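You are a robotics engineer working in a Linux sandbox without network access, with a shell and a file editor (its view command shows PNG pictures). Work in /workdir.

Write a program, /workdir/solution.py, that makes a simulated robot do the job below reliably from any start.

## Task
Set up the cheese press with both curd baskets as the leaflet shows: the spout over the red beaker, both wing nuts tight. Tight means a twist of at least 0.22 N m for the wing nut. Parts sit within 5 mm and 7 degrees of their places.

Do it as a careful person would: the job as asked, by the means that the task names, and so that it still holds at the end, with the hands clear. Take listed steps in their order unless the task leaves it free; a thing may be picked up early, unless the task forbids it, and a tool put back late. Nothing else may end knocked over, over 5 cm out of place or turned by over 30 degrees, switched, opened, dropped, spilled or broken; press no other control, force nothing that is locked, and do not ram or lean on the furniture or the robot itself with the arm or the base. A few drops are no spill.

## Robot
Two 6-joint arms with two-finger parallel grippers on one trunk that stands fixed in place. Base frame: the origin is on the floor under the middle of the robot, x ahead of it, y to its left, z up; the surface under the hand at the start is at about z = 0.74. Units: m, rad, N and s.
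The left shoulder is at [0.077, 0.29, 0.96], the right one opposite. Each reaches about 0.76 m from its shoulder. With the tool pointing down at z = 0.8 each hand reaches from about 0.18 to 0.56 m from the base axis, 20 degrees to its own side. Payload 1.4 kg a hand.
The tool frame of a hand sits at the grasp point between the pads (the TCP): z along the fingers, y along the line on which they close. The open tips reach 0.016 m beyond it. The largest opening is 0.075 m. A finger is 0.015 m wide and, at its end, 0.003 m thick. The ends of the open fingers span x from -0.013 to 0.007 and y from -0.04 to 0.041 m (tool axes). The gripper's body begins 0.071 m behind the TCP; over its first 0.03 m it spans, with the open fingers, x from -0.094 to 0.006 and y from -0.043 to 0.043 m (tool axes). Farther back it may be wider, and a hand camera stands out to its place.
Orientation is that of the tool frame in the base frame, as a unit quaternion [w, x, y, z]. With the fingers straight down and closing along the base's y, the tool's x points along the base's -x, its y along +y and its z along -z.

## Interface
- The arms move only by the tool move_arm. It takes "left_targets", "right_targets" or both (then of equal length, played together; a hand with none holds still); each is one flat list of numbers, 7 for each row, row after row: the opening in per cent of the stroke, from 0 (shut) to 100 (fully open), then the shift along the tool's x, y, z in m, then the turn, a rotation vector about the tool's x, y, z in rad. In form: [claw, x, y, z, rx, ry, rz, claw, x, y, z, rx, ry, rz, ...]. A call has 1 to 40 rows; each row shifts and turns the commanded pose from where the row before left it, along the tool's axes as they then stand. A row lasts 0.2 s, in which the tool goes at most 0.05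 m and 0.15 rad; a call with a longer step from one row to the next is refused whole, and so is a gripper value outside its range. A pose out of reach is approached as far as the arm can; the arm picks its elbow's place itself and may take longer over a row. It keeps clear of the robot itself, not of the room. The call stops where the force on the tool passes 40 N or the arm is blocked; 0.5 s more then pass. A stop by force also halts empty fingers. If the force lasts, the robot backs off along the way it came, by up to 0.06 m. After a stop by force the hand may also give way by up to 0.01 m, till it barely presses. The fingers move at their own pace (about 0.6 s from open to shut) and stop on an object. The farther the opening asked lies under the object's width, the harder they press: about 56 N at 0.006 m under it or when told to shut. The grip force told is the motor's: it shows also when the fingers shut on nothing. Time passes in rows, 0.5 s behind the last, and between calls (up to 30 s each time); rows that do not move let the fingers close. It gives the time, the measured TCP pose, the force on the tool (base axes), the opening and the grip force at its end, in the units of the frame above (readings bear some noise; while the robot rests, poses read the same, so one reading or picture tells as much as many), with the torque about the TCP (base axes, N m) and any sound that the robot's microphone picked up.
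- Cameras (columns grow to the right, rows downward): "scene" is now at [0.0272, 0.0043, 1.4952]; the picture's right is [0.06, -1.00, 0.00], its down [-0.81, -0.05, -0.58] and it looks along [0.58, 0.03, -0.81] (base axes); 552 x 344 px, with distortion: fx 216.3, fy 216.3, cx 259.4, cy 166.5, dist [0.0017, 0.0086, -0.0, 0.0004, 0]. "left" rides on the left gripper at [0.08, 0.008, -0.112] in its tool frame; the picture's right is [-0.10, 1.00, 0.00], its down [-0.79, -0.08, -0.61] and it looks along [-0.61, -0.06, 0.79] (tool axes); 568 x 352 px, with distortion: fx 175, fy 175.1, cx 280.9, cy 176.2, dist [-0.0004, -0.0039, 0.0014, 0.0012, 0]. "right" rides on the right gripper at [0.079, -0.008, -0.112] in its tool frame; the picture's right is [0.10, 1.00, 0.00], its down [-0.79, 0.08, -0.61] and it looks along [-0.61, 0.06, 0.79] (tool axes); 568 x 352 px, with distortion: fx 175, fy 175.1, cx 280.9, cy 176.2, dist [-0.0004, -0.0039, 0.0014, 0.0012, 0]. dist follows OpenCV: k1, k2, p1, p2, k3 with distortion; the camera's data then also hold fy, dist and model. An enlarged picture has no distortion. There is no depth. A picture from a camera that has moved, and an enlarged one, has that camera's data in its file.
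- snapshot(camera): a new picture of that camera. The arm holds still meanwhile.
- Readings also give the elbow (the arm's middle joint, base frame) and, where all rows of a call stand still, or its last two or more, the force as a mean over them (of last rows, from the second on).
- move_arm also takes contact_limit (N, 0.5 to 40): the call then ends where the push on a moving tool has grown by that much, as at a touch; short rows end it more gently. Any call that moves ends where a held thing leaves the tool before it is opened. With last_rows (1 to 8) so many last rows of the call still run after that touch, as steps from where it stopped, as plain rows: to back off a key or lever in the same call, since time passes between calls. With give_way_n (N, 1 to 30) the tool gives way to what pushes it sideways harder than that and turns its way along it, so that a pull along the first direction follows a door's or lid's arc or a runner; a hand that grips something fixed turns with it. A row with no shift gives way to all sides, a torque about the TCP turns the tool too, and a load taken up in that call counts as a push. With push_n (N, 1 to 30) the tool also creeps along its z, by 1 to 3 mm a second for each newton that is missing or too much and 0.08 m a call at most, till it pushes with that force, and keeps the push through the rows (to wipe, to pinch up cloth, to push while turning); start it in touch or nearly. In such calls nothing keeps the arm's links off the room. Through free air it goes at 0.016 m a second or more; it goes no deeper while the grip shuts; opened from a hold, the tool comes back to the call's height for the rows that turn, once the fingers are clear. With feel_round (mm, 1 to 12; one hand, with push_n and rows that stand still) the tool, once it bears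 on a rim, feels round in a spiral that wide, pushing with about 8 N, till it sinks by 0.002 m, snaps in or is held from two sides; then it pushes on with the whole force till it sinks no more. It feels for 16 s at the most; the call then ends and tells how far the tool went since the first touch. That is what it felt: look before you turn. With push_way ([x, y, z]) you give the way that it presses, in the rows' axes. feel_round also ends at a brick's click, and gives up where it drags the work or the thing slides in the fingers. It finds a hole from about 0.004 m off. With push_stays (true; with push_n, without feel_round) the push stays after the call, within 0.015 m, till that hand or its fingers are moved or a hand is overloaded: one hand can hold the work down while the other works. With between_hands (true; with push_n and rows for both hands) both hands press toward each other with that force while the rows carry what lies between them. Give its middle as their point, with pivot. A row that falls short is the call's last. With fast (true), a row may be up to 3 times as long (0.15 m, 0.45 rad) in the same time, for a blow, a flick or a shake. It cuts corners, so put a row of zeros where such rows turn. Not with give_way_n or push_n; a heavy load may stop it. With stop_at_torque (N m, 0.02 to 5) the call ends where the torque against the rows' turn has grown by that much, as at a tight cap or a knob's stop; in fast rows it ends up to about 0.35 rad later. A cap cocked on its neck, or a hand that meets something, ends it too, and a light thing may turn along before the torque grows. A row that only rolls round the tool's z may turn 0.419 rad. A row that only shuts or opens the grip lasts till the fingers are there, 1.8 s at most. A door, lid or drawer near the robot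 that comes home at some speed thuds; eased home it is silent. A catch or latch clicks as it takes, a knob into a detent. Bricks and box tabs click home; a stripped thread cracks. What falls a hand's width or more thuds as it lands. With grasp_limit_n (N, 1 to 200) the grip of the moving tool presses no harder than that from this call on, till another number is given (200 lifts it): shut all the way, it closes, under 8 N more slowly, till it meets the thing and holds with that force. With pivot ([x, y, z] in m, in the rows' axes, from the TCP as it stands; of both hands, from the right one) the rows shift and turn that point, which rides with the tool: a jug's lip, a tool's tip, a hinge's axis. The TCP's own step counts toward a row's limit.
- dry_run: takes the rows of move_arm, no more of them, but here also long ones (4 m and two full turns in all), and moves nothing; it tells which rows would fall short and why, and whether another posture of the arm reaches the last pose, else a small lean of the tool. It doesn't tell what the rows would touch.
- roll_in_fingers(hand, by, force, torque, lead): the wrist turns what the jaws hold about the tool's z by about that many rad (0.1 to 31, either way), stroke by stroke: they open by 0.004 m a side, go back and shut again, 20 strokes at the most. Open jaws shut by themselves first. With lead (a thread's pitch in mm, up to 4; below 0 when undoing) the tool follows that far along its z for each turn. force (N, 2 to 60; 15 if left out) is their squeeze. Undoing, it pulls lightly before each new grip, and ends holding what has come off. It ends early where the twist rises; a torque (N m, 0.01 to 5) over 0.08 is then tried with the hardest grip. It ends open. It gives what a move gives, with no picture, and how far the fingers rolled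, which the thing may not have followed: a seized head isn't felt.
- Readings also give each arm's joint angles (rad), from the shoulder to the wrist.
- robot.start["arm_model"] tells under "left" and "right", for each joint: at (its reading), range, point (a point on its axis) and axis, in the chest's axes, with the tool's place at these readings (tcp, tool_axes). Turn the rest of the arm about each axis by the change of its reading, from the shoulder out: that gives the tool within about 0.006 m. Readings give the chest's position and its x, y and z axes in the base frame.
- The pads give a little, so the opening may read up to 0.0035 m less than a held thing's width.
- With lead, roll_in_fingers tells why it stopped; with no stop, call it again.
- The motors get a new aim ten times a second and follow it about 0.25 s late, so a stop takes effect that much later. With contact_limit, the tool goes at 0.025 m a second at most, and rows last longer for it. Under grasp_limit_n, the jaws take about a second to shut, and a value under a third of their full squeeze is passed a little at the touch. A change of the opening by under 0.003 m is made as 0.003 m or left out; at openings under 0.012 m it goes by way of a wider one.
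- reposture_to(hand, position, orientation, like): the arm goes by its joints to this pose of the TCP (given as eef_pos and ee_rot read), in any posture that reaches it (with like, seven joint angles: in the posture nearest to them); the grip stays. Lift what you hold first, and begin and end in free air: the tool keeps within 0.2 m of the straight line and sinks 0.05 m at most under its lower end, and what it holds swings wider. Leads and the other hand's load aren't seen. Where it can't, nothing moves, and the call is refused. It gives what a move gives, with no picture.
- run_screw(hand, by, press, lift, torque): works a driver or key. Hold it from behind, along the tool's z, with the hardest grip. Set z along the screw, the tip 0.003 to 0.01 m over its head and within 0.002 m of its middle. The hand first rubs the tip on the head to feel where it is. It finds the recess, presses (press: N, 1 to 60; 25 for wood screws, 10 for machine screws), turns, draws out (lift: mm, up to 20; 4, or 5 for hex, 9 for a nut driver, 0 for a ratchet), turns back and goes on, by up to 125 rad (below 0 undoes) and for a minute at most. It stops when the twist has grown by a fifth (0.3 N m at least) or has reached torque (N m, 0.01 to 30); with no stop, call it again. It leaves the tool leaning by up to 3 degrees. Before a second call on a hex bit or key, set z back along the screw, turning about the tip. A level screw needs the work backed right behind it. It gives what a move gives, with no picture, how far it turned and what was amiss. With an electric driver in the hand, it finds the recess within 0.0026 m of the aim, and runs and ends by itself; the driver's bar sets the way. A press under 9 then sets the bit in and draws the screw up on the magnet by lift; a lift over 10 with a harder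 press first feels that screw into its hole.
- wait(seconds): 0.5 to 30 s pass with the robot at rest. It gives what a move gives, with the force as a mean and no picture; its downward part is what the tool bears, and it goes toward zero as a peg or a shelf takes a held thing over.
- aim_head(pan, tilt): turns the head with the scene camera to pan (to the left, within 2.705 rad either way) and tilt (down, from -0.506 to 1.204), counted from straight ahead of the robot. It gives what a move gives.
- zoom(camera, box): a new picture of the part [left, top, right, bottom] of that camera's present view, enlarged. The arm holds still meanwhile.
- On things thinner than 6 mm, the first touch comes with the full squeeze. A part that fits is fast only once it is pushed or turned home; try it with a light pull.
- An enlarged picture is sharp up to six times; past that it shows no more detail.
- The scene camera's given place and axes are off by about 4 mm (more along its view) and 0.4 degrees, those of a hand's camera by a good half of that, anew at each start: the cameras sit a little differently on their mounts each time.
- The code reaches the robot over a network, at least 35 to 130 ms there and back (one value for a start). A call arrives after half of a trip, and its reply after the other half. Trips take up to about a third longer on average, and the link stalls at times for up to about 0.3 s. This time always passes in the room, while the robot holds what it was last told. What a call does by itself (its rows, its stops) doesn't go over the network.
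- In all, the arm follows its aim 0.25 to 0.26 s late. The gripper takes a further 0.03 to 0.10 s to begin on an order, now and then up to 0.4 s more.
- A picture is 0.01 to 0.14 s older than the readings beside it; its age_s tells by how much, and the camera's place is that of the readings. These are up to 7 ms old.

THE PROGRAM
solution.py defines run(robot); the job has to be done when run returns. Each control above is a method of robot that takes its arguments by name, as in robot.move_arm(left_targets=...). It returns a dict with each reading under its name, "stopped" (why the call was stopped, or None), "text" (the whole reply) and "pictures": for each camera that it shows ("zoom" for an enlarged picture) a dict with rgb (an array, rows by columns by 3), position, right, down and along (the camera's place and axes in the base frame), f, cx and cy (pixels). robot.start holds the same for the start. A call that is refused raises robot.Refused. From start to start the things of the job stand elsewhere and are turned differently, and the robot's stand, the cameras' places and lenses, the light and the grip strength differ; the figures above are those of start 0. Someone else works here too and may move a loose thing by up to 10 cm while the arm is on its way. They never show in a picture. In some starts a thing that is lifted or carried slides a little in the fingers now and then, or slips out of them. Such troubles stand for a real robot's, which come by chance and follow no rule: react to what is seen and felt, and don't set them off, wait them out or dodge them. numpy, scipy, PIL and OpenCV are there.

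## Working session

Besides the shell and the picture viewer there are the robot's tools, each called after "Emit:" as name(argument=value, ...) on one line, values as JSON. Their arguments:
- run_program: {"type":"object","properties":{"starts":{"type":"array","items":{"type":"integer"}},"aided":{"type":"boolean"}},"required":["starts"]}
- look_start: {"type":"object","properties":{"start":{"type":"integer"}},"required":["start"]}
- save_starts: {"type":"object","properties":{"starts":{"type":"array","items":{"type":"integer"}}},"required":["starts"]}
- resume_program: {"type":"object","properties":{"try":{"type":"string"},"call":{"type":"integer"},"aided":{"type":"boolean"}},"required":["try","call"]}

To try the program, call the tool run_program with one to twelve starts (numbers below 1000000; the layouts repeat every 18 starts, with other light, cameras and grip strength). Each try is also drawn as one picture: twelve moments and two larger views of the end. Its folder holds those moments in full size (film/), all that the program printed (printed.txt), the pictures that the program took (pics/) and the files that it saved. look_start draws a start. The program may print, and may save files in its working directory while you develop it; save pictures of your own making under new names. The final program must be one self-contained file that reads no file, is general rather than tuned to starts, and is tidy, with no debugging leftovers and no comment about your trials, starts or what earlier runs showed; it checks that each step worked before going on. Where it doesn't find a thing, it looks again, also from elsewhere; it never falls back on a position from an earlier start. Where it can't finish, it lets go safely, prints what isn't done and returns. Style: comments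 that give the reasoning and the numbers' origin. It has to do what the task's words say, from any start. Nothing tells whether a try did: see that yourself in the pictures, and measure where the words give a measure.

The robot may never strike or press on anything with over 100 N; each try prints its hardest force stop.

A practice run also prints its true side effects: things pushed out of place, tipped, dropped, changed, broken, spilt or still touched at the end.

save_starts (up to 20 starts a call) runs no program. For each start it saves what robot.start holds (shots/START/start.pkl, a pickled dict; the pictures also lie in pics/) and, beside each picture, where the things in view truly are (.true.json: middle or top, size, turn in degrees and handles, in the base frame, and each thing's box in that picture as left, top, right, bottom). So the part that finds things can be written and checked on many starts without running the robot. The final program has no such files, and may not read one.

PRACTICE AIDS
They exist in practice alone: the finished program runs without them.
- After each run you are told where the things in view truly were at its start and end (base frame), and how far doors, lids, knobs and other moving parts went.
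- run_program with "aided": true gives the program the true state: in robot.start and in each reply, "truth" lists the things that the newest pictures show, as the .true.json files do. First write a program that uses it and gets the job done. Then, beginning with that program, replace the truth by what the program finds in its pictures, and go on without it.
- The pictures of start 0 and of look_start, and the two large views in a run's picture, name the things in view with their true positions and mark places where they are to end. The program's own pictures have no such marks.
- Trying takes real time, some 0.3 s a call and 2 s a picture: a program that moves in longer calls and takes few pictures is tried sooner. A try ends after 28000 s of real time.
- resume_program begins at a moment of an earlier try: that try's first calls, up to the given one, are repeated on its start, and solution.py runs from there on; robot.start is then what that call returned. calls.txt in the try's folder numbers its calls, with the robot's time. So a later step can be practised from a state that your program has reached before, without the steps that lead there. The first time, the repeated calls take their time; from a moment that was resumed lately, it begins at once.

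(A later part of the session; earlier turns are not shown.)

View /workdir/view/a.png

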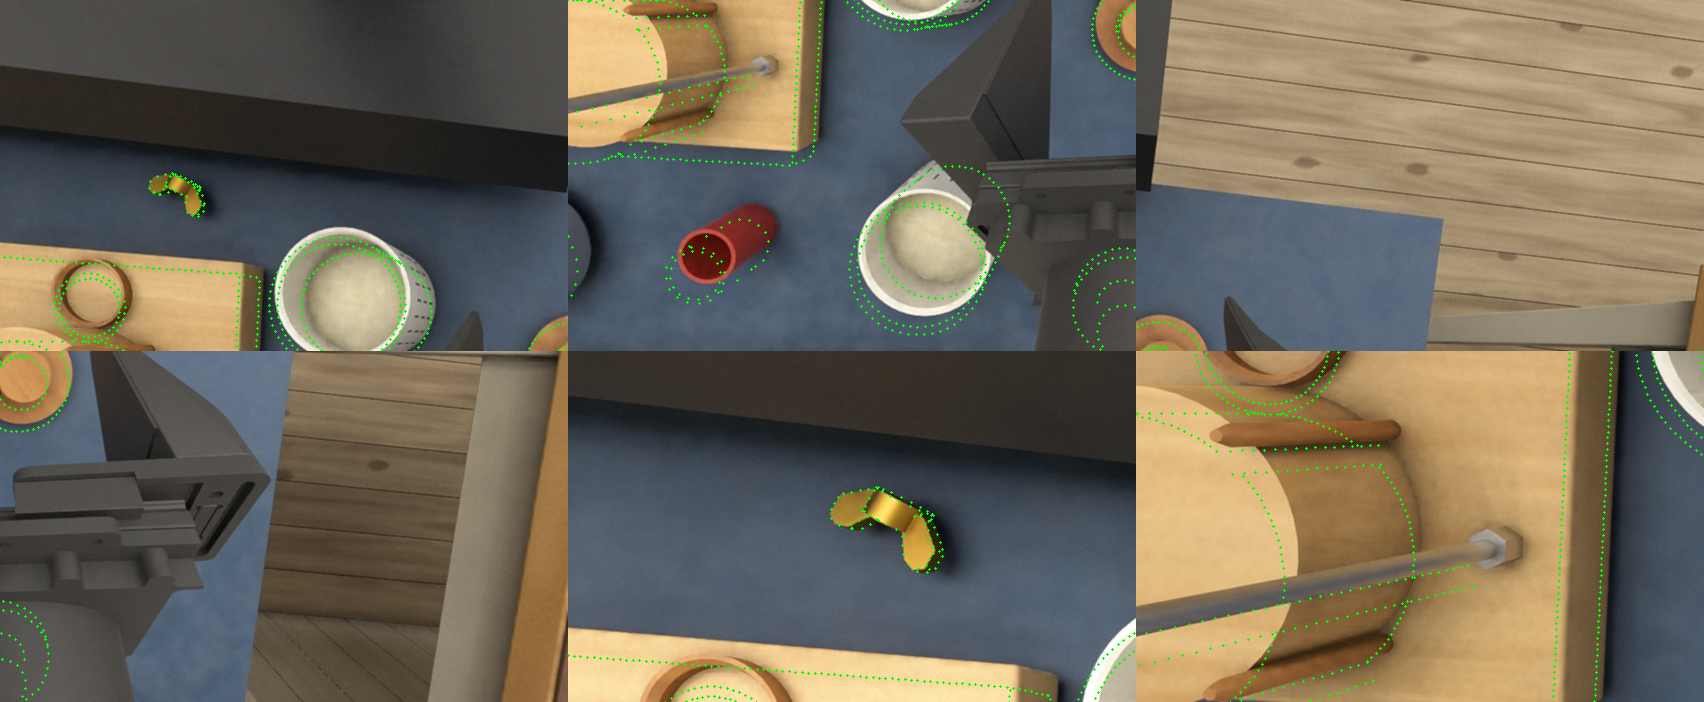

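```bash
cd /workdir; wc -l src/*.py; ls dev tools
```

```text
    36 src/s0_head.py
    88 src/s1_geometry.py
   193 src/s2_shapes.py
   113 src/s3_belief.py
   329 src/s4_arm.py
   217 src/s5_vision.py
   238 src/s6_world.py
   197 src/s6x_search.py
   168 src/s7_grasps.py
   105 src/s8_swing.py
   600 src/s9_job.py
  2284 total
dev:
__pycache__
core0.py
data.py
geo2.py
geo_parts.py
geo_press.py
hooks.py
kin0.py
lib.py
p48.py
plan_test.py
press_fit.pkl
t.py
t10.py
t11.py
t12.py
t13.py
t14.py
t15.py
t16.py
t17.py
t18.py
t19.py
t2.py
t20.py
t21.py
t22.py
t23.py
t24.py
t25.py
t26.py
t27.py
t28.py
t29.py
t3.py
t30.py
t31.py
t32.py
t33.py
t4.py
t40.py
t41.py
t42.py
t43.py
t44.py
t45.py
t5.py
t6.py
t7.py
t8.py
t9.py
truth.py
vis0.py

tools:
both.sh
build.sh
ins.py
lg.sh
mont.py
slides.py
stat_place.py
stub_fast.py
stub_full.py
sub.py
```

```bash
cd /workdir; cat src/s0_head.py src/s1_geometry.py src/s2_shapes.py
```

```text
"""Sets up the cheese press in the leaflet's order.

The arms' readings are degrees off, while the parts fit within a millimetre.  So the program
keeps one Kalman filter over the arms' errors, the cameras' mounts and every part's pose, and
feeds it with edge-model fits from enlarged pictures.  Contact is sensed as lag: the soft arm
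falls behind its command when something bears it.

Poses are 4x4 matrices, in metres and radians.  The parts' sizes are written in millimetres;
they were measured in enlarged pictures of the parts.
"""
from contextlib import contextmanager, suppress
from functools import cached_property
from itertools import product

import cv2
import numpy as np
from scipy.linalg import block_diag
from scipy.sparse.csgraph import dijkstra
from scipy.spatial import ConvexHull
from scipy.spatial.transform import Rotation

MM = 1e-3
DEG = np.pi / 180
X, Y, Z = range(3)
TABLE = 0.74    # height of the table top, from the task
RANDOM = np.random.default_rng(0)   # all searches draw from this, so a run can be repeated


class Trouble(Exception):
    """A step did not work out."""


class Slip(Trouble):
    """What the fingers held has left them."""


# ---------------------------------------------------------------------------- poses

def shift(offset):
    """The pose (or poses) that only shifts."""
    offset = np.asarray(offset, float)
    pose = np.zeros(offset.shape[:-1] + (4, 4)) + np.eye(4)
    pose[..., :3, 3] = offset
    return pose


def rise(height):
    """The pose (or poses) that only shifts along z."""
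    return shift(np.multiply.outer(height, [0, 0, 1]))


def spin(axis, angle):
    """The pose (or poses) that only turns about X, Y or Z."""
    angle = np.asarray(angle, float)
    i, j = (axis + 1) % 3, (axis + 2) % 3
    pose = np.zeros(angle.shape + (4, 4)) + np.eye(4)
    pose[..., i, i] = pose[..., j, j] = np.cos(angle)
    pose[..., j, i] = np.sin(angle)
    pose[..., i, j] = -np.sin(angle)
    return pose


def nudge(step):
    """The pose (or poses) of a step: three numbers of shift, then a rotation vector."""
    step = np.asarray(step, float)
    pose = shift(step[..., :3])
    turns = Rotation.from_rotvec(step[..., 3:].reshape(-1, 3))
    pose[..., :3, :3] = turns.as_matrix().reshape(step.shape[:-1] + (3, 3))
    return pose


def inverse(pose):
    back = np.zeros_like(pose) + np.eye(4)
    back[..., :3, :3] = np.swapaxes(pose[..., :3, :3], -1, -2)
    back[..., :3, 3:] = -back[..., :3, :3] @ pose[..., :3, 3:]
    return back


def gap(start, end):
    """The step that leads from start to end, in start's axes."""
    between = inverse(start) @ end
    turn = Rotation.from_matrix(between[..., :3, :3]).as_rotvec()
    return np.concatenate([between[..., :3, 3], turn], -1)


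def carry(pose, points):
    """Points given in the pose's axes, in the axes that the pose is given in."""
    points = np.asarray(points, float)
    if points.ndim == 1:
        return pose[..., :3, :3] @ points + pose[..., :3, 3]
    return points @ np.swapaxes(pose[..., :3, :3], -1, -2) + pose[..., None, :3, 3]


def adjoint(pose):
    """Takes a small step in the pose's axes to the same step in the outer axes."""
    turn = pose[:3, :3]
    matrix = block_diag(turn, turn)
    matrix[:3, 3:] = np.cross(pose[:3, 3], turn.T).T
    return matrix


def length(vector):
    return np.sqrt(np.einsum('...i,...i->...', vector, vector))


def heading(pose):
    """Angle of the pose's x axis, seen from above."""
    return np.arctan2(pose[..., 1, 0], pose[..., 0, 0])


def tilt(pose):
    """Angle between the pose's z axis and the vertical."""
    return np.arccos(np.clip(pose[..., 2, 2], -1, 1))


def upright(pose, height):
    """The pose with its tilt taken out, set at the given height."""
    return shift([pose[0, 3], pose[1, 3], height]) @ spin(Z, heading(pose))


def wrapped(angle, period=2 * np.pi):
    return (angle + period / 2) % period - period / 2


# ---------------------------------------------------------------------------- shapes
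# A part is a list of tubes and prisms.  Each gives the edges that a camera would see, tells
# which points it hides from an eye, and how far points are from it.

SKIN = 0.3 * MM     # a shape is shrunk by this much when hiding, so that its own edges show


def shares(span, spacing, least):
    """Evenly spread shares of a span, about the spacing apart."""
    count = max(least, int(span / spacing))
    return (np.arange(count) + 0.5) / count


class Tube:
    """An upright tube, or a cylinder if inner is 0.  Sizes are given in mm."""

    def __init__(self, outer, inner, low, high, at=(0, 0), shows='top mouth foot sides'):
        self.outer, self.inner, self.low, self.high = np.multiply([outer, inner, low, high], MM)
        self.at = np.array([*at, 0]) * MM
        self.shows = shows

    def edges(self, eye, spacing):
        angle = 2 * np.pi * shares(2 * np.pi * self.outer, spacing, 16)
        out = np.stack([np.cos(angle), np.sin(angle), 0 * angle], 1)
        circles = (('top', self.outer, self.high), ('mouth', self.inner, self.high),
                   ('foot', self.outer, self.low), ('throat', self.inner, self.low))
        edges = [(self.at + radius * out + [0, 0, z], out[:, [1, 0, 2]] * [-1, 1, 0])
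                 for name, radius, z in circles if radius and name in self.shows]
        if 'sides' in self.shows:
            x, y, _ = eye - self.at
            z = self.low + (self.high - self.low) * shares(self.high - self.low, spacing, 2)
            for side in (-1, 1):
                graze = np.arctan2(y, x) + side * np.arccos(min(1, self.outer / np.hypot(x, y)))
                foot = self.at + self.outer * np.array([np.cos(graze), np.sin(graze), 0])
                edges.append((foot + np.outer(z, [0, 0, 1]), np.tile([0, 0, 1.], (len(z), 1))))
        return edges

    def hides(self, points, eye):
        start, ray = points - self.at, eye - points
        climb = np.where(np.abs(ray[:, 2]) < 1e-9, 1e-9, ray[:, 2])
        ends = (np.array([[self.low + SKIN], [self.high - SKIN]]) - start[:, 2]) / climb
        run = (ray[:, :2] ** 2).sum(1) + 1e-12
        nearest = -(start[:, :2] * ray[:, :2]).sum(1) / run
        miss = (start[:, :2] ** 2).sum(1) - nearest ** 2 * run

        def half_chord(radius):
            return np.sqrt(np.maximum(radius ** 2 - miss, 0) / run)

        wall = half_chord(self.outer - SKIN)
        enter = np.maximum(np.maximum(ends.min(0), nearest - wall), 0)
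        leave = np.minimum(np.minimum(ends.max(0), nearest + wall), 1)
        bore = half_chord(self.inner + SKIN) if self.inner else 0
        return (leave > enter) & ((enter < nearest - bore) | (leave > nearest + bore))

    def distance(self, points):
        radius = length(points[:, :2] - self.at[:2])
        across = np.maximum(radius - self.outer, self.inner - radius if self.inner else -1)
        along = np.maximum(points[:, 2] - self.high, self.low - points[:, 2])
        return (np.hypot(np.maximum(across, 0), np.maximum(along, 0))
                + np.minimum(np.maximum(across, along), 0))


class Thread(Tube):
    """A threaded rod.  Seen level, its outline is a saw blade, of the given radius on average.

    Seen from 17 degrees higher or more, the crests close up, and they stand out by 0.34 mm.
    """

    def edges(self, eye, spacing):
        edges = []
        for points, tangents in super().edges(eye, spacing):
            steep = ((eye - points)[:, 2:] / length((eye - points)[:, None, :2]) / 0.31) ** 4
            outward = (points - self.at) * [1, 1, 0] / self.outer
            edges.append((points + 0.34 * MM * steep / (1 + steep) * outward, tangents))
        return edges


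class Prism:
    """A convex outline swept along an axis from low to high.  Sizes are given in mm."""

    def __init__(self, outline, low, high, axis=Z, shows=True):
        outline, n = np.array(outline, float), len(outline)
        corners = np.concatenate([np.insert(outline, axis, end, 1) for end in (low, high)]) * MM
        self.faces = np.unique(ConvexHull(corners).equations.round(9), axis=0)
        self.lines = [(corners[a], corners[b] - corners[a]) for i in range(n * shows)
                      for a, b in ((i, (i + 1) % n), (n + i, n + (i + 1) % n), (i, n + i))]
        self.corners = corners

    def edges(self, eye, spacing):
        edges = []
        for start, run in self.lines:
            points = start + np.outer(shares(length(run), spacing, 1), run)
            edges.append((points, np.tile(run / length(run), (len(points), 1))))
        return edges

    def hides(self, points, eye):
        height = points @ self.faces[:, :3].T + self.faces[:, 3] + SKIN
        climb = (eye - points) @ self.faces[:, :3].T
        crossing = -height / np.where(np.abs(climb) < 1e-12, 1e-12, climb)
        enter = np.where(climb < 0, crossing, 0).max(1).clip(0)
        return enter < np.where(climb >= 0, crossing, 1).min(1).clip(None, 1)

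    def distance(self, points):
        return (points @ self.faces[:, :3].T + self.faces[:, 3]).max(1)


def box(x0, x1, y0, y1, z0, z1, **options):
    return Prism([(x0, y0), (x1, y0), (x1, y1), (x0, y1)], z0, z1, **options)


class Model:
    """The shapes of one kind of part, with a ball round them all for quick tests.

    rough (mm) is how far its edges may lie off the true ones.
    """

    def __init__(self, name, shapes, mass=0.0, rough=0.15):
        self.name, self.shapes, self.mass, self.rough = name, shapes, mass, rough * MM
        hull = np.concatenate([shape.corners if isinstance(shape, Prism) else shape.at + [
            (shape.outer * np.cos(angle), shape.outer * np.sin(angle), z)
            for angle in np.arange(16) * np.pi / 8 for z in (shape.low, shape.high)]
            for shape in shapes])
        self.hull = hull
        self.round = all(isinstance(shape, Tube) for shape in shapes)
        self.middle = (hull.min(0) + hull.max(0)) / 2
        self.radius = length(hull - self.middle).max()
        self.height = hull[:, 2].max()
        points = RANDOM.uniform(hull.min(0), hull.max(0), (5000, 3))
        self.inside = points[self.distance(points) < 0][:80]

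    def outline(self, eye, f):
        """Points on the edges that the part itself leaves in view, their tangents and edges.

        They lie about 6 pixels apart in a picture of focal length f.
        """
        spacing = max(6 * self.distance(eye[None])[0] / f, 0.7 * MM)
        edges = [edge for shape in self.shapes for edge in shape.edges(eye, spacing)]
        points, tangents = (np.concatenate(column) for column in zip(*edges))
        number = np.repeat(np.arange(len(edges)), [len(edge[0]) for edge in edges])
        seen = ~self.hides(points, eye)
        return points[seen], tangents[seen], number[seen]

    def hides(self, points, eye):
        return np.any([shape.hides(points, eye) for shape in self.shapes], 0)

    def distance(self, points):
        return np.min([shape.distance(points) for shape in self.shapes], 0)


# Each part's origin lies under its middle.  The press has its rods along x and the beaker's
# ring toward -y; the tray has its spout toward -y; the nut has its wings along x.
ROD_X, ROD_TOP, RING_Y, PLINTH, PEDESTAL = 88, 223, -82.7, 22, 58
WING = [(8.2, 1.4), (12, 2.1), (21.9, 11.1), (21.9, 19.9), (18.1, 23), (12.9, 21), (6.9, 11.4)]
PRESS = Model('press', [
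    box(-112, 112, -118, 70, 4, PLINTH),
    Tube(56, 0, PLINTH, PEDESTAL),
    Tube(27, 23, PLINTH, 24.2, at=(0, RING_Y), shows='top mouth'),
    *[Tube(3.8, 0, PLINTH, 63, at=(x, y), shows='sides') for x in (-42.7, 42.7)
      for y in (-42.7, 42.7)],
    *[Thread(3.66, 0, 30, ROD_TOP - 1.5, at=(x, 0), shows='sides') for x in (-ROD_X, ROD_X)],
    *[Tube(3, 0, ROD_TOP - 1.5, ROD_TOP, at=(x, 0), shows='top')
      for x in (-ROD_X, ROD_X)]])
BEAKER = Model('beaker', [Tube(22, 18.9, 1, 32), Tube(21, 0, 0, 3, shows='')], 0.03)
TRAY = Model('tray', [Tube(55, 52.4, 1.6, 18, shows='top mouth foot'),
                      Tube(53, 0, 0, 4, shows=''), box(-9, 9, -76, -54, 3, 11.6)], 0.1)
PLATE = Model('drip plate', [Tube(55, 52.4, 8.5, 25, shows='top mouth foot'),
                             Tube(53, 0, 7, 11, shows=''), Tube(26, 23, 0, 7, shows='')], 0.12)
BASKET = Model('basket', [Tube(48, 45.4, 50.4, 52, shows='top'),
                          Tube(48, 43.9, 1.4, 50.4, shows='mouth foot sides'),
                          Tube(44, 0, 0, 28, shows='top')], 0.25)
FOLLOWER = Model('follower', [Tube(42.5, 0, 2, 11, shows='top foot'),
                              Tube(22, 0, 0, 30.5, shows=''), Tube(22, 0, 11, 12, shows='foot'),
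                              Tube(20.4, 0, 30.5, 32, shows='top')], 0.06)
BAR = Model('bar', [box(-108, 108, -17, 17, 0, 18),
                    *[Tube(4.7, 0, 17, 18, at=(x, 0), shows='top')
                      for x in (-ROD_X, ROD_X)]], 0.08)
WASHER = Model('washer', [Tube(12, 4.5, 0, 2, shows='top mouth')])
NUT = Model('wing nut', [Tube(8.35, 4.2, 0, 11.1),
                         *[Prism(np.multiply(WING, [side, 1]), -1.85, 1.85, axis=Y)
                           for side in (-1, 1)]])
# All that will stand on the pedestal in the end.
STACK = Model('stack', [Tube(55, 0, PEDESTAL, 186), box(-108, 108, -17, 17, 186, 204)])
RAILS = (25, 72)
BOARD = Model('parts board', [box(-22, 22, -95, 95, 0, 8),
                              *[box(-20, 20, y - 4.2, y + 4.2, 8, 16) for y in RAILS]], rough=0.5)
LEAFLET = Model('leaflet', [Prism([(-140, 0), (53, 0), (0, 265)], -210, 210, axis=X)], rough=3)
# The grey plate with the shoulders' two posts, in the base frame above the table's height.
# The middle of its front edge serves as a landmark.
CHASSIS = Model('chassis', [box(-400, 162.5, -432, 432, 56, 120, shows=False),
                            *[Tube(45, 0, 120, 220, at=(60, y), shows='') for y in (-300, 300)],
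                            box(162.3, 162.5, -200, 200, 119.8, 120)], rough=1)
```

```bash
cd /workdir; cat src/s3_belief.py src/s4_arm.py
```

```text
# ---------------------------------------------------------------------------- belief

class Belief:
    """One Kalman filter over everything that is known only roughly.

    Its members hold their own estimates; each gives pose(), jacobian() (the small step of that
    pose, in the base frame, for each of the filter's numbers) and correct(step).
    """

    def __init__(self):
        self.cov = np.zeros((0, 0))
        self.members = []

    def enrol(self, member, sigma):
        first = len(self.cov)
        self.cov = block_diag(self.cov, np.diag(np.square(sigma)))
        self.members.append(member)
        return slice(first, len(self.cov))

    def fade(self, slots, keep, doubt):
        """Keeps a share of what is known of these numbers and adds fresh doubt (a covariance)."""
        self.cov[slots, :] *= keep
        self.cov[:, slots] *= keep
        self.cov[slots, slots] += doubt

    def relative(self, observer, thing):
        """The thing's pose in the observer's axes, and its jacobian in the thing's axes."""
        pose = thing.pose()
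        jacobian = adjoint(inverse(pose)) @ (thing.jacobian() - observer.jacobian())
        return inverse(observer.pose()) @ pose, jacobian

    def doubt(self, observer, thing):
        jacobian = self.relative(observer, thing)[1]
        return jacobian @ self.cov @ jacobian.T

    def fuse(self, observer, thing, seen, information, pull):
        """Takes in a fit: the relative pose seen, its information, and the edges' pull there."""
        taken = np.zeros(len(self.cov))
        for _ in range(3):      # repeated, since the first corrections are some degrees large
            expected, jacobian = self.relative(observer, thing)
            spread = self.cov @ jacobian.T
            gain = spread @ np.linalg.inv(np.eye(6) + information @ jacobian @ spread)
            step = gain @ (information @ (gap(expected, seen) + jacobian @ taken) + pull) - taken
            for member in self.members:
                member.correct(step[member.slots])
            taken += step
        self.cov -= gain @ information @ spread.T
        self.cov = (self.cov + self.cov.T) / 2


def sigmas(across, height, tipping, turning):
    """Six standard deviations of a pose from four, given in mm and degrees."""
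    return np.array([across * MM] * 2 + [height * MM] + [tipping * DEG] * 2 + [turning * DEG])


class Frame:
    """A pose relative to a parent (None: the base frame), as a member of the belief."""

    def __init__(self, belief, parent, local, sigma):
        self.belief, self.parent, self.local = belief, parent, local
        self.slots = belief.enrol(self, sigma)

    def pose(self):
        return self.parent.pose() @ self.local if self.parent else self.local

    def jacobian(self):
        jacobian = self.parent.jacobian() if self.parent else np.zeros((6, len(self.belief.cov)))
        jacobian[:, self.slots] += adjoint(self.pose())
        return jacobian

    def correct(self, step):
        self.local = self.local @ nudge(step)

    def put(self, parent, pose, doubt):
        """Starts afresh from this pose in the base frame, from now on riding on the parent."""
        self.parent = parent
        self.local = inverse(parent.pose()) @ pose if parent else pose
        self.belief.fade(self.slots, 0, doubt)

    def loosen(self, doubt):
        self.belief.fade(self.slots, 1, doubt)


class Thing(Frame):
    def __init__(self, belief, model, pose):
        super().__init__(belief, None, pose, np.zeros(6))
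        self.model = model

    def lies(self):
        return tilt(self.pose()) > 60 * DEG

    def level(self):
        """Its pose for grasping: a nut on its side rocks, but the fingers have to stay level."""
        pose = self.pose()
        if not self.lies():
            return pose
        return pose @ spin(Z, -np.arctan(pose[2, 0] / pose[2, 1]))

    def doubts(self, across, height, tipping, turning):
        """The covariance, in its own axes, for sigmas() about its middle in the base's axes."""
        pose = self.pose()
        spread = adjoint(inverse(pose) @ shift(carry(pose, self.model.middle))) * sigmas(
            across, height, tipping, turning)
        if self.model.round:    # its turn cannot be seen, so it is left as it is
            spread[5] = 0
        return spread @ spread.T

    def rests(self, across, turning):
        """The doubts of a part that rests on a level surface."""
        rocking = np.diag([0, 0, 0, 0, 0, 10 * DEG * self.lies()]) ** 2
        return self.doubts(across, 0.3, 2 if self.lies() else 0.3, turning) + rocking


# ---------------------------------------------------------------------------- arms
# Links and ranges are those of robot.start["arm_model"], counted alike for both arms, and with
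# the third, fourth and fifth joint at zero when the forearm is level and the tool points down.

UPPER_ARM, FOREARM, FOREARM_KINK, WRIST_DROP, SHOULDER_OUT = 0.264, 0.245, 0.06, 0.074, 0.02
DOWN = spin(Y, np.pi)
WRIST_TO_TOOL = shift([-0.044, 0, -0.1663]) @ DOWN
LINKS = shift([[0, 0, 0], [SHOULDER_OUT, 0, 0], [0, 0, UPPER_ARM], [FOREARM, 0, FOREARM_KINK],
               [0, 0, -WRIST_DROP], [0, 0, 0]])
AXES = (Z, Y, Y, Y, X, Z)
# The elbow is straight at -1.33.  Beyond -0.9 it gains under 1 cm of reach, but the tool jumps.
LOWEST = np.array([-2.58, -1.535, -0.9, -3.106, -1.535, -2.059])
HIGHEST = np.array([2.58, 2.059, 1.483, -0.035, 1.535, 2.059])
LEVERS = np.array([0.45, 0.45, 0.35, 0.2, 0.17, 0.08])     # the hand's way per radian, roughly
STIFFNESS = np.array([90, 90, 90, 10, 10, 10])      # N m per radian, from pressing on the table
STROKE = 0.075


def link_poses(foot, joints):
    """The six links' poses and the tool's, for one set of joint angles or many."""
    poses = [foot]
    for index, (link, axis) in enumerate(zip(LINKS, AXES)):
        poses.append(poses[-1] @ link @ spin(axis, joints[..., index]))
    return poses[1:] + [poses[-1] @ WRIST_TO_TOOL]


def joints_for(foot, tool):
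    """The joint angles for tool poses; out of reach, the elbow comes out straight."""
    wrist = inverse(foot) @ tool @ inverse(WRIST_TO_TOOL)
    swing = np.arctan2(wrist[..., 1, 3], wrist[..., 0, 3])
    wrist = spin(Z, -swing) @ wrist
    pitch = np.arctan2(wrist[..., 0, 2], wrist[..., 2, 2])
    side = -np.arcsin(np.clip(wrist[..., 1, 2], -1, 1))
    roll = heading(spin(X, -side) @ spin(Y, -pitch) @ wrist)
    out = wrist[..., 0, 3] - SHOULDER_OUT + WRIST_DROP * np.sin(pitch)
    up = wrist[..., 2, 3] + WRIST_DROP * np.cos(pitch)
    span, forearm = np.hypot(out, up), np.hypot(FOREARM, FOREARM_KINK)
    cosine = (UPPER_ARM ** 2 + span ** 2 - forearm ** 2) / (2 * UPPER_ARM * span)
    shoulder = np.arctan2(out, up) - np.arccos(np.clip(cosine, -1, 1))
    slope = np.arctan2(FOREARM_KINK, FOREARM) - np.arctan2(
        up - UPPER_ARM * np.cos(shoulder), out - UPPER_ARM * np.sin(shoulder))
    return np.stack([swing, shoulder, slope - shoulder, pitch - slope, side, roll], -1)


def leeway(joints):
    """How far the joints are from the ends of their ranges; negative beyond them."""
    return np.minimum(joints - LOWEST, HIGHEST - joints).min(-1)


def travel_cost(start, end):
    return length((end - start) * LEVERS)


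def sag_pattern(joints):
    """How gravity's bending of the joints varies with the posture, for five unknown amounts."""
    slope = joints[..., 1] + joints[..., 2]
    pitch = slope + joints[..., 3]
    pattern = np.zeros(joints.shape + (5,))
    pattern[..., 1, 0] = np.sin(joints[..., 1])
    pattern[..., 1, 1] = pattern[..., 2, 2] = np.cos(slope)
    pattern[..., 3, 3] = np.sin(pitch)
    pattern[..., 4, 4] = np.sin(joints[..., 4]) * np.cos(pitch)
    return pattern


def finger_balls():
    """Balls (x, y, z, radius) that fill the finger on the +y side when the hand is shut.

    In pictures the finger is a wedge: one edge straight at x = 7 mm, the other slanting.  Its
    inner face draws back by 3 degrees, so that the tips touch first.
    """
    balls = []
    for z in (14.5, 9, 3, -5, -14, -25, -37, -50, -62):
        radius = np.interp(z, [-55, -14, 16], [24, 6.5, 3]) / 2
        back = np.interp(z, [-56, -45, -30, -5, 16], [-94, -66, -47, -24, -8]) + radius
        count = int((7 - radius - back) / (5 + radius)) + 2
        balls += [(x, radius + (16 - z) / 19, z, radius)
                  for x in np.linspace(back, 7 - radius, count)]
    return np.array(balls) * MM


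FINGER = finger_balls()
# The gripper's body, its motor, the camera's stalk and the camera, in the tool's axes.
PALM = np.array([(x, y, -80, 17) for x in (-80, -56, -32, -8) for y in (-30, 0, 30)]
                + [(-44, 0, z, 33) for z in (-110, -140)]
                + [(x, 0, -128, 9) for x in (0, 20, 40, 60)] + [(89, y, -124, 17) for y in (-7, 7)]) * MM
# Wrist, forearm and upper arm, by the number of the link that they ride on.  The shoulder can
# hide things but not hit them, so its balls are apart.
LIMBS = [(3, np.array([(0, 0, -74, 40), (65, 0, -70, 42), (40, 0, -20, 38)]) * MM),
         (2, np.array([(x, 0, 55, 45) for x in (40, 90, 140, 195, 245)]) * MM),
         (1, np.array([(0, 0, z, 50) for z in (198, 264)]) * MM)]
SHOULDER = [(1, np.array([(0, 0, z, 55) for z in (0, 66, 132)]) * MM)]
# The fingertips' corners in the tool's axes, and the middle of the pads just behind them.
TIP_CORNERS = np.array([(7, 0, 16), (-8, 0, 16)]) * MM
PAD = np.array([0, 0, 9]) * MM
PLAY = np.array([1.5, 1.5, 1.5, 2.5, 2.5, 2.5]) * 1e-3   # backlash and flex, per joint
MOST_LEAD = sigmas(8, 6, 1, 1)      # friction holds the tool this far off at most


def hand_balls(width):
    finger = FINGER + [0, width / 2, 0, 0]
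    return np.concatenate([finger, finger * [1, -1, 1, 1], PALM])


class Arm:
    """One arm: what its readings mean, and how to move it.

    The true joint angles are the readings plus an offset, sag and play; the foot is off too.
    All poses that go in and out are true ones.
    """

    def __init__(self, robot, belief, side):
        self.robot, self.belief, self.side = robot, belief, side
        self.sign = 1 if side == 'left' else -1
        self.foot = shift([0.06, 0.3 * self.sign, 0.96])
        self.errors = np.zeros(20)
        self.offset, self.sag, self.foot_error, self.play = np.split(self.errors, [6, 11, 14])
        self.slots = belief.enrol(self, np.r_[[1 * DEG] * 3, [3.5 * DEG] * 3, [0.004] * 5,
                                              [12 * MM] * 3, PLAY])
        self.joints = None
        self.read(robot.start)
        self.command = self.reading     # the pose last commanded, in the readings' terms
        self.lead = np.zeros(6)         # a step added to the tool's aim, to make up for friction
        self.opening = self.width
        self.held = None                # the part in the fingers
        self.way = None                 # how the last part was to be taken, till the hand is clear

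    @contextmanager
    def as_if_at(self, joints):
        here, self.joints = self.joints, joints
        yield
        self.joints = here

    def read(self, reply):
        w, x, y, z = reply[self.side + '_ee_rot']
        reading = shift(reply[self.side + '_eef_pos'])
        reading[:3, :3] = Rotation.from_quat([x, y, z, w]).as_matrix()
        self.width = reply[self.side + '_width']
        self.squeeze = reply[self.side + '_grasp_force']
        self.wrench = np.r_[reply[self.side + '_force'], reply[self.side + '_moment']]
        self.stand_at(reading)

    def stand_at(self, reading):
        """Takes a new reading.  What is known of the play is lost over about a radian's travel."""
        joints = joints_for(self.foot, reading)
        if self.joints is not None:
            keep = np.exp(-length(joints - self.joints))
            self.play *= keep
            self.belief.fade(slice(self.slots.stop - 6, self.slots.stop), keep,
                             np.diag(PLAY ** 2 * (1 - keep ** 2)))
        self.reading, self.joints = reading, joints

    def bend(self, joints):
        return self.offset + self.play + sag_pattern(joints) @ self.sag

    def links(self, joints):
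        return link_poses(shift(self.foot_error) @ self.foot, joints + self.bend(joints))

    def solve(self, tool):
        """The joint readings at which the tool truly has these poses."""
        joints = joints_for(shift(self.foot_error) @ self.foot, tool)
        return joints - self.bend(joints - self.offset)

    def pose(self):
        return self.links(self.joints)[-1]

    def jacobian(self):
        screws = np.stack([adjoint(link)[:, 3 + axis]
                           for link, axis in zip(self.links(self.joints), AXES)], 1)
        jacobian = np.zeros((6, len(self.belief.cov)))
        jacobian[:, self.slots] = np.hstack([screws, screws @ sag_pattern(self.joints),
                                             np.eye(6, 3), screws])
        return jacobian

    def correct(self, step):
        self.errors += step

    def balls(self, joints, width, limbs=LIMBS):
        """Centres and radii of the balls that fill the hand and the arm."""
        links = self.links(joints)
        groups = [(links[-1], hand_balls(width))] + [(links[i], balls) for i, balls in limbs]
        return (np.concatenate([carry(pose, balls[:, :3]) for pose, balls in groups], -2),
                np.concatenate([balls[:, 3] for _, balls in groups]))

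    def own_room(self, joints, width):
        """The hand's clearance from the plate and the upper arm, as the robot reckons it.

        The robot goes by its readings here, and stops short of a pose that has none.
        """
        links, balls = link_poses(self.foot, joints), hand_balls(width)
        centres = carry(links[-1], balls[:, :3])
        plate = CHASSIS.distance(centres.reshape(-1, 3) - [0, 0, TABLE]).reshape(-1, len(balls))
        local = carry(inverse(links[1]), centres)
        upper_arm = length(local - local.clip(0, [0, 0, UPPER_ARM])) - 0.05
        return (np.minimum(plate, upper_arm) - balls[:, 3]).min(1)

    def droop(self, joints):
        """How far the soft joints yield to the weight of what the hand holds."""
        if not self.held:
            return 0
        *links, tool = self.links(joints)
        load = carry(tool @ self.held.local, self.held.model.middle)
        levers = [np.cross(link[..., :3, axis], load - link[..., :3, 3])[..., 2]
                  for link, axis in zip(links, AXES)]
        return -9.81 * self.held.model.mass * np.stack(levers, -1) / STIFFNESS

    def led(self, poses, sign=1):
        """The poses with the lead added: its shift in the base's axes, its turn in their own."""
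        return shift(sign * self.lead[:3]) @ poses @ nudge(np.r_[0, 0, 0, sign * self.lead[3:]])

    def send(self, joints, **options):
        """Plays these joint readings as rows.  To be stopped or to fall short is a trouble."""
        joints = np.asarray(joints)
        poses = self.led(link_poses(self.foot, joints - self.droop(joints))[-1])
        for first in range(0, len(poses), 40):
            part = poses[first:first + 40]
            steps = gap(np.concatenate([[self.command], part[:-1]]), part)
            rows = np.insert(steps, 0, 100 * np.clip(self.opening / STROKE, 0, 1), 1)
            reply = self.robot.move_arm(**{self.side + '_targets': rows.ravel().tolist()},
                                        **options)
            self.command = part[-1]
            self.read(reply)
            stop = reply['stopped'] or 'out of reach' in reply['text'] and 'short of its aim'
            if stop:
                self.start_afresh(reply)
                kind = Slip if 'left the tool' in stop else Trouble
                raise kind(f'the {self.side} arm was {stop}')

    def start_afresh(self, reply):
        """After a stop the rows count on from where the tool is.

        A call that only fell short does not tell where its command has ended, so that is set.
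        """
        self.command = self.reading
        self.lead[:] = 0
        if not reply['stopped'] and leeway(self.joints) > 0.01:
            with suppress(self.robot.Refused):
                self.read(self.robot.reposture_to(hand=self.side, **{
                    name: reply[f'{self.side}_{key}'] for name, key in (
                        ('position', 'eef_pos'), ('orientation', 'ee_rot'), ('like', 'joint angles'))}))

    def aim(self):
        """The joint readings that were last asked for."""
        joints = joints_for(self.foot, self.led(self.command, -1))
        return joints + self.droop(joints + self.droop(joints))

    def follow(self, path, stride):
        """Moves through joint readings, with at most stride (one value a leg) to a row."""
        path = np.concatenate([[self.aim()], path])
        tools = link_poses(self.foot, path)[-1]
        legs = gap(tools[:-1], tools[1:])
        rows = np.maximum(length(legs[:, :3]) / stride, length(legs[:, 3:]) / np.minimum(
            0.12, 10 * np.asarray(stride)))
        clock = np.r_[0, np.cumsum(rows + 1e-9)]
        ticks = np.linspace(0, clock[-1], int(clock[-1]) + 2)[1:]
        self.send(np.stack([np.interp(ticks, clock, angles) for angles in path.T], 1))

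    def reach(self, tools):
        """Like solve, for poses that the arm is to take now."""
        joints = self.solve(tools)
        if np.any(joints < LOWEST - [0, 0, 0.25, 0, 0, 0] - 0.02) or np.any(joints > HIGHEST + 0.02):
            raise Trouble(f'the {self.side} arm cannot reach that far')
        return joints

    def sweep(self, tools, stride):
        """Moves the tool through these poses."""
        self.follow(self.reach(tools), stride)

    def glide(self, tool, stride=8 * MM):
        """Moves the tool in a straight line."""
        start = self.links(self.aim())[-1]
        step = gap(start, tool)
        count = int(length(step[:3]) / 0.01 + length(step[3:]) / 0.05) + 1
        self.sweep(start @ nudge(np.outer(np.arange(1, count + 1) / count, step)), stride)

    def miss(self, tool, point):
        """From where the point (tool axes) is to where it would be with the tool at this pose."""
        return carry(tool, point) - carry(self.pose(), point)

    def steer(self, tool, point, onward=0.0, free=False):
        """One step of aiming past friction: takes up most of the miss.

        Except in free air the height is left alone, so that the aim does not wind up against
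        what bears the tool.
        """
        level = rise(0 if free else self.miss(tool, point)[2]) @ self.pose()
        self.lead += 0.7 * np.r_[(tool - level)[:3, 3], gap(level, tool)[3:]]
        self.lead = self.lead.clip(-MOST_LEAD, MOST_LEAD)
        self.send([self.solve(rise(onward) @ tool)])

    def settle(self, tool, point=PAD, within=0.5 * MM, tries=6):
        """Moves to the pose and steers till the point is over its place, at about its height."""
        self.glide(tool)
        for _ in range(tries):
            miss, turn = self.miss(tool, point), length(gap(self.pose(), tool)[3:])
            off_height = abs(miss[2]) > within + 1.5 * MM
            if length(miss[:2]) < within and turn < 15 * within and not off_height:
                break
            self.steer(tool, point, free=off_height)

    def lower(self, tool, point=PAD, stride=3 * MM, push=4 * MM, guided=False):
        """Sinks to the pose unless something bears the tool first; returns the height left.

        The tool is steered on the way, unless the work itself guides it.  It is borne when it
        stalls although the aim has gone on by push (0.75 N a millimetre) beyond the 3 mm that
        friction lets it trail.  From rest, friction may hold it for 8 mm more.
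        """
        aim = carry(self.links(self.aim())[-1], point)[2] - carry(tool, point)[2]
        above = -self.miss(tool, point)[2]
        stalled = 0 if guided else -8 * MM
        while above > 0.5 * MM and (stalled < push or above - aim < 3 * MM + push):
            step = np.clip(above, 1.5 * MM, stride)
            if guided:
                self.send([self.solve(rise(aim - step) @ tool)])
            else:
                self.steer(rise(aim) @ tool, point, -step)
            aim, before, above = aim - step, above, -self.miss(tool, point)[2]
            stalled = stalled + step if before - above < 0.4 * step else 0
        return above

    def grip(self, opening, **options):
        """Opens or shuts the fingers where they are, and waits for them."""
        self.opening = opening
        try:
            self.send([self.aim()] * 2, **options)
        except Trouble:     # the call has ended early, but the arm is at ease now
            self.send([self.aim()] * 2, **options)
```

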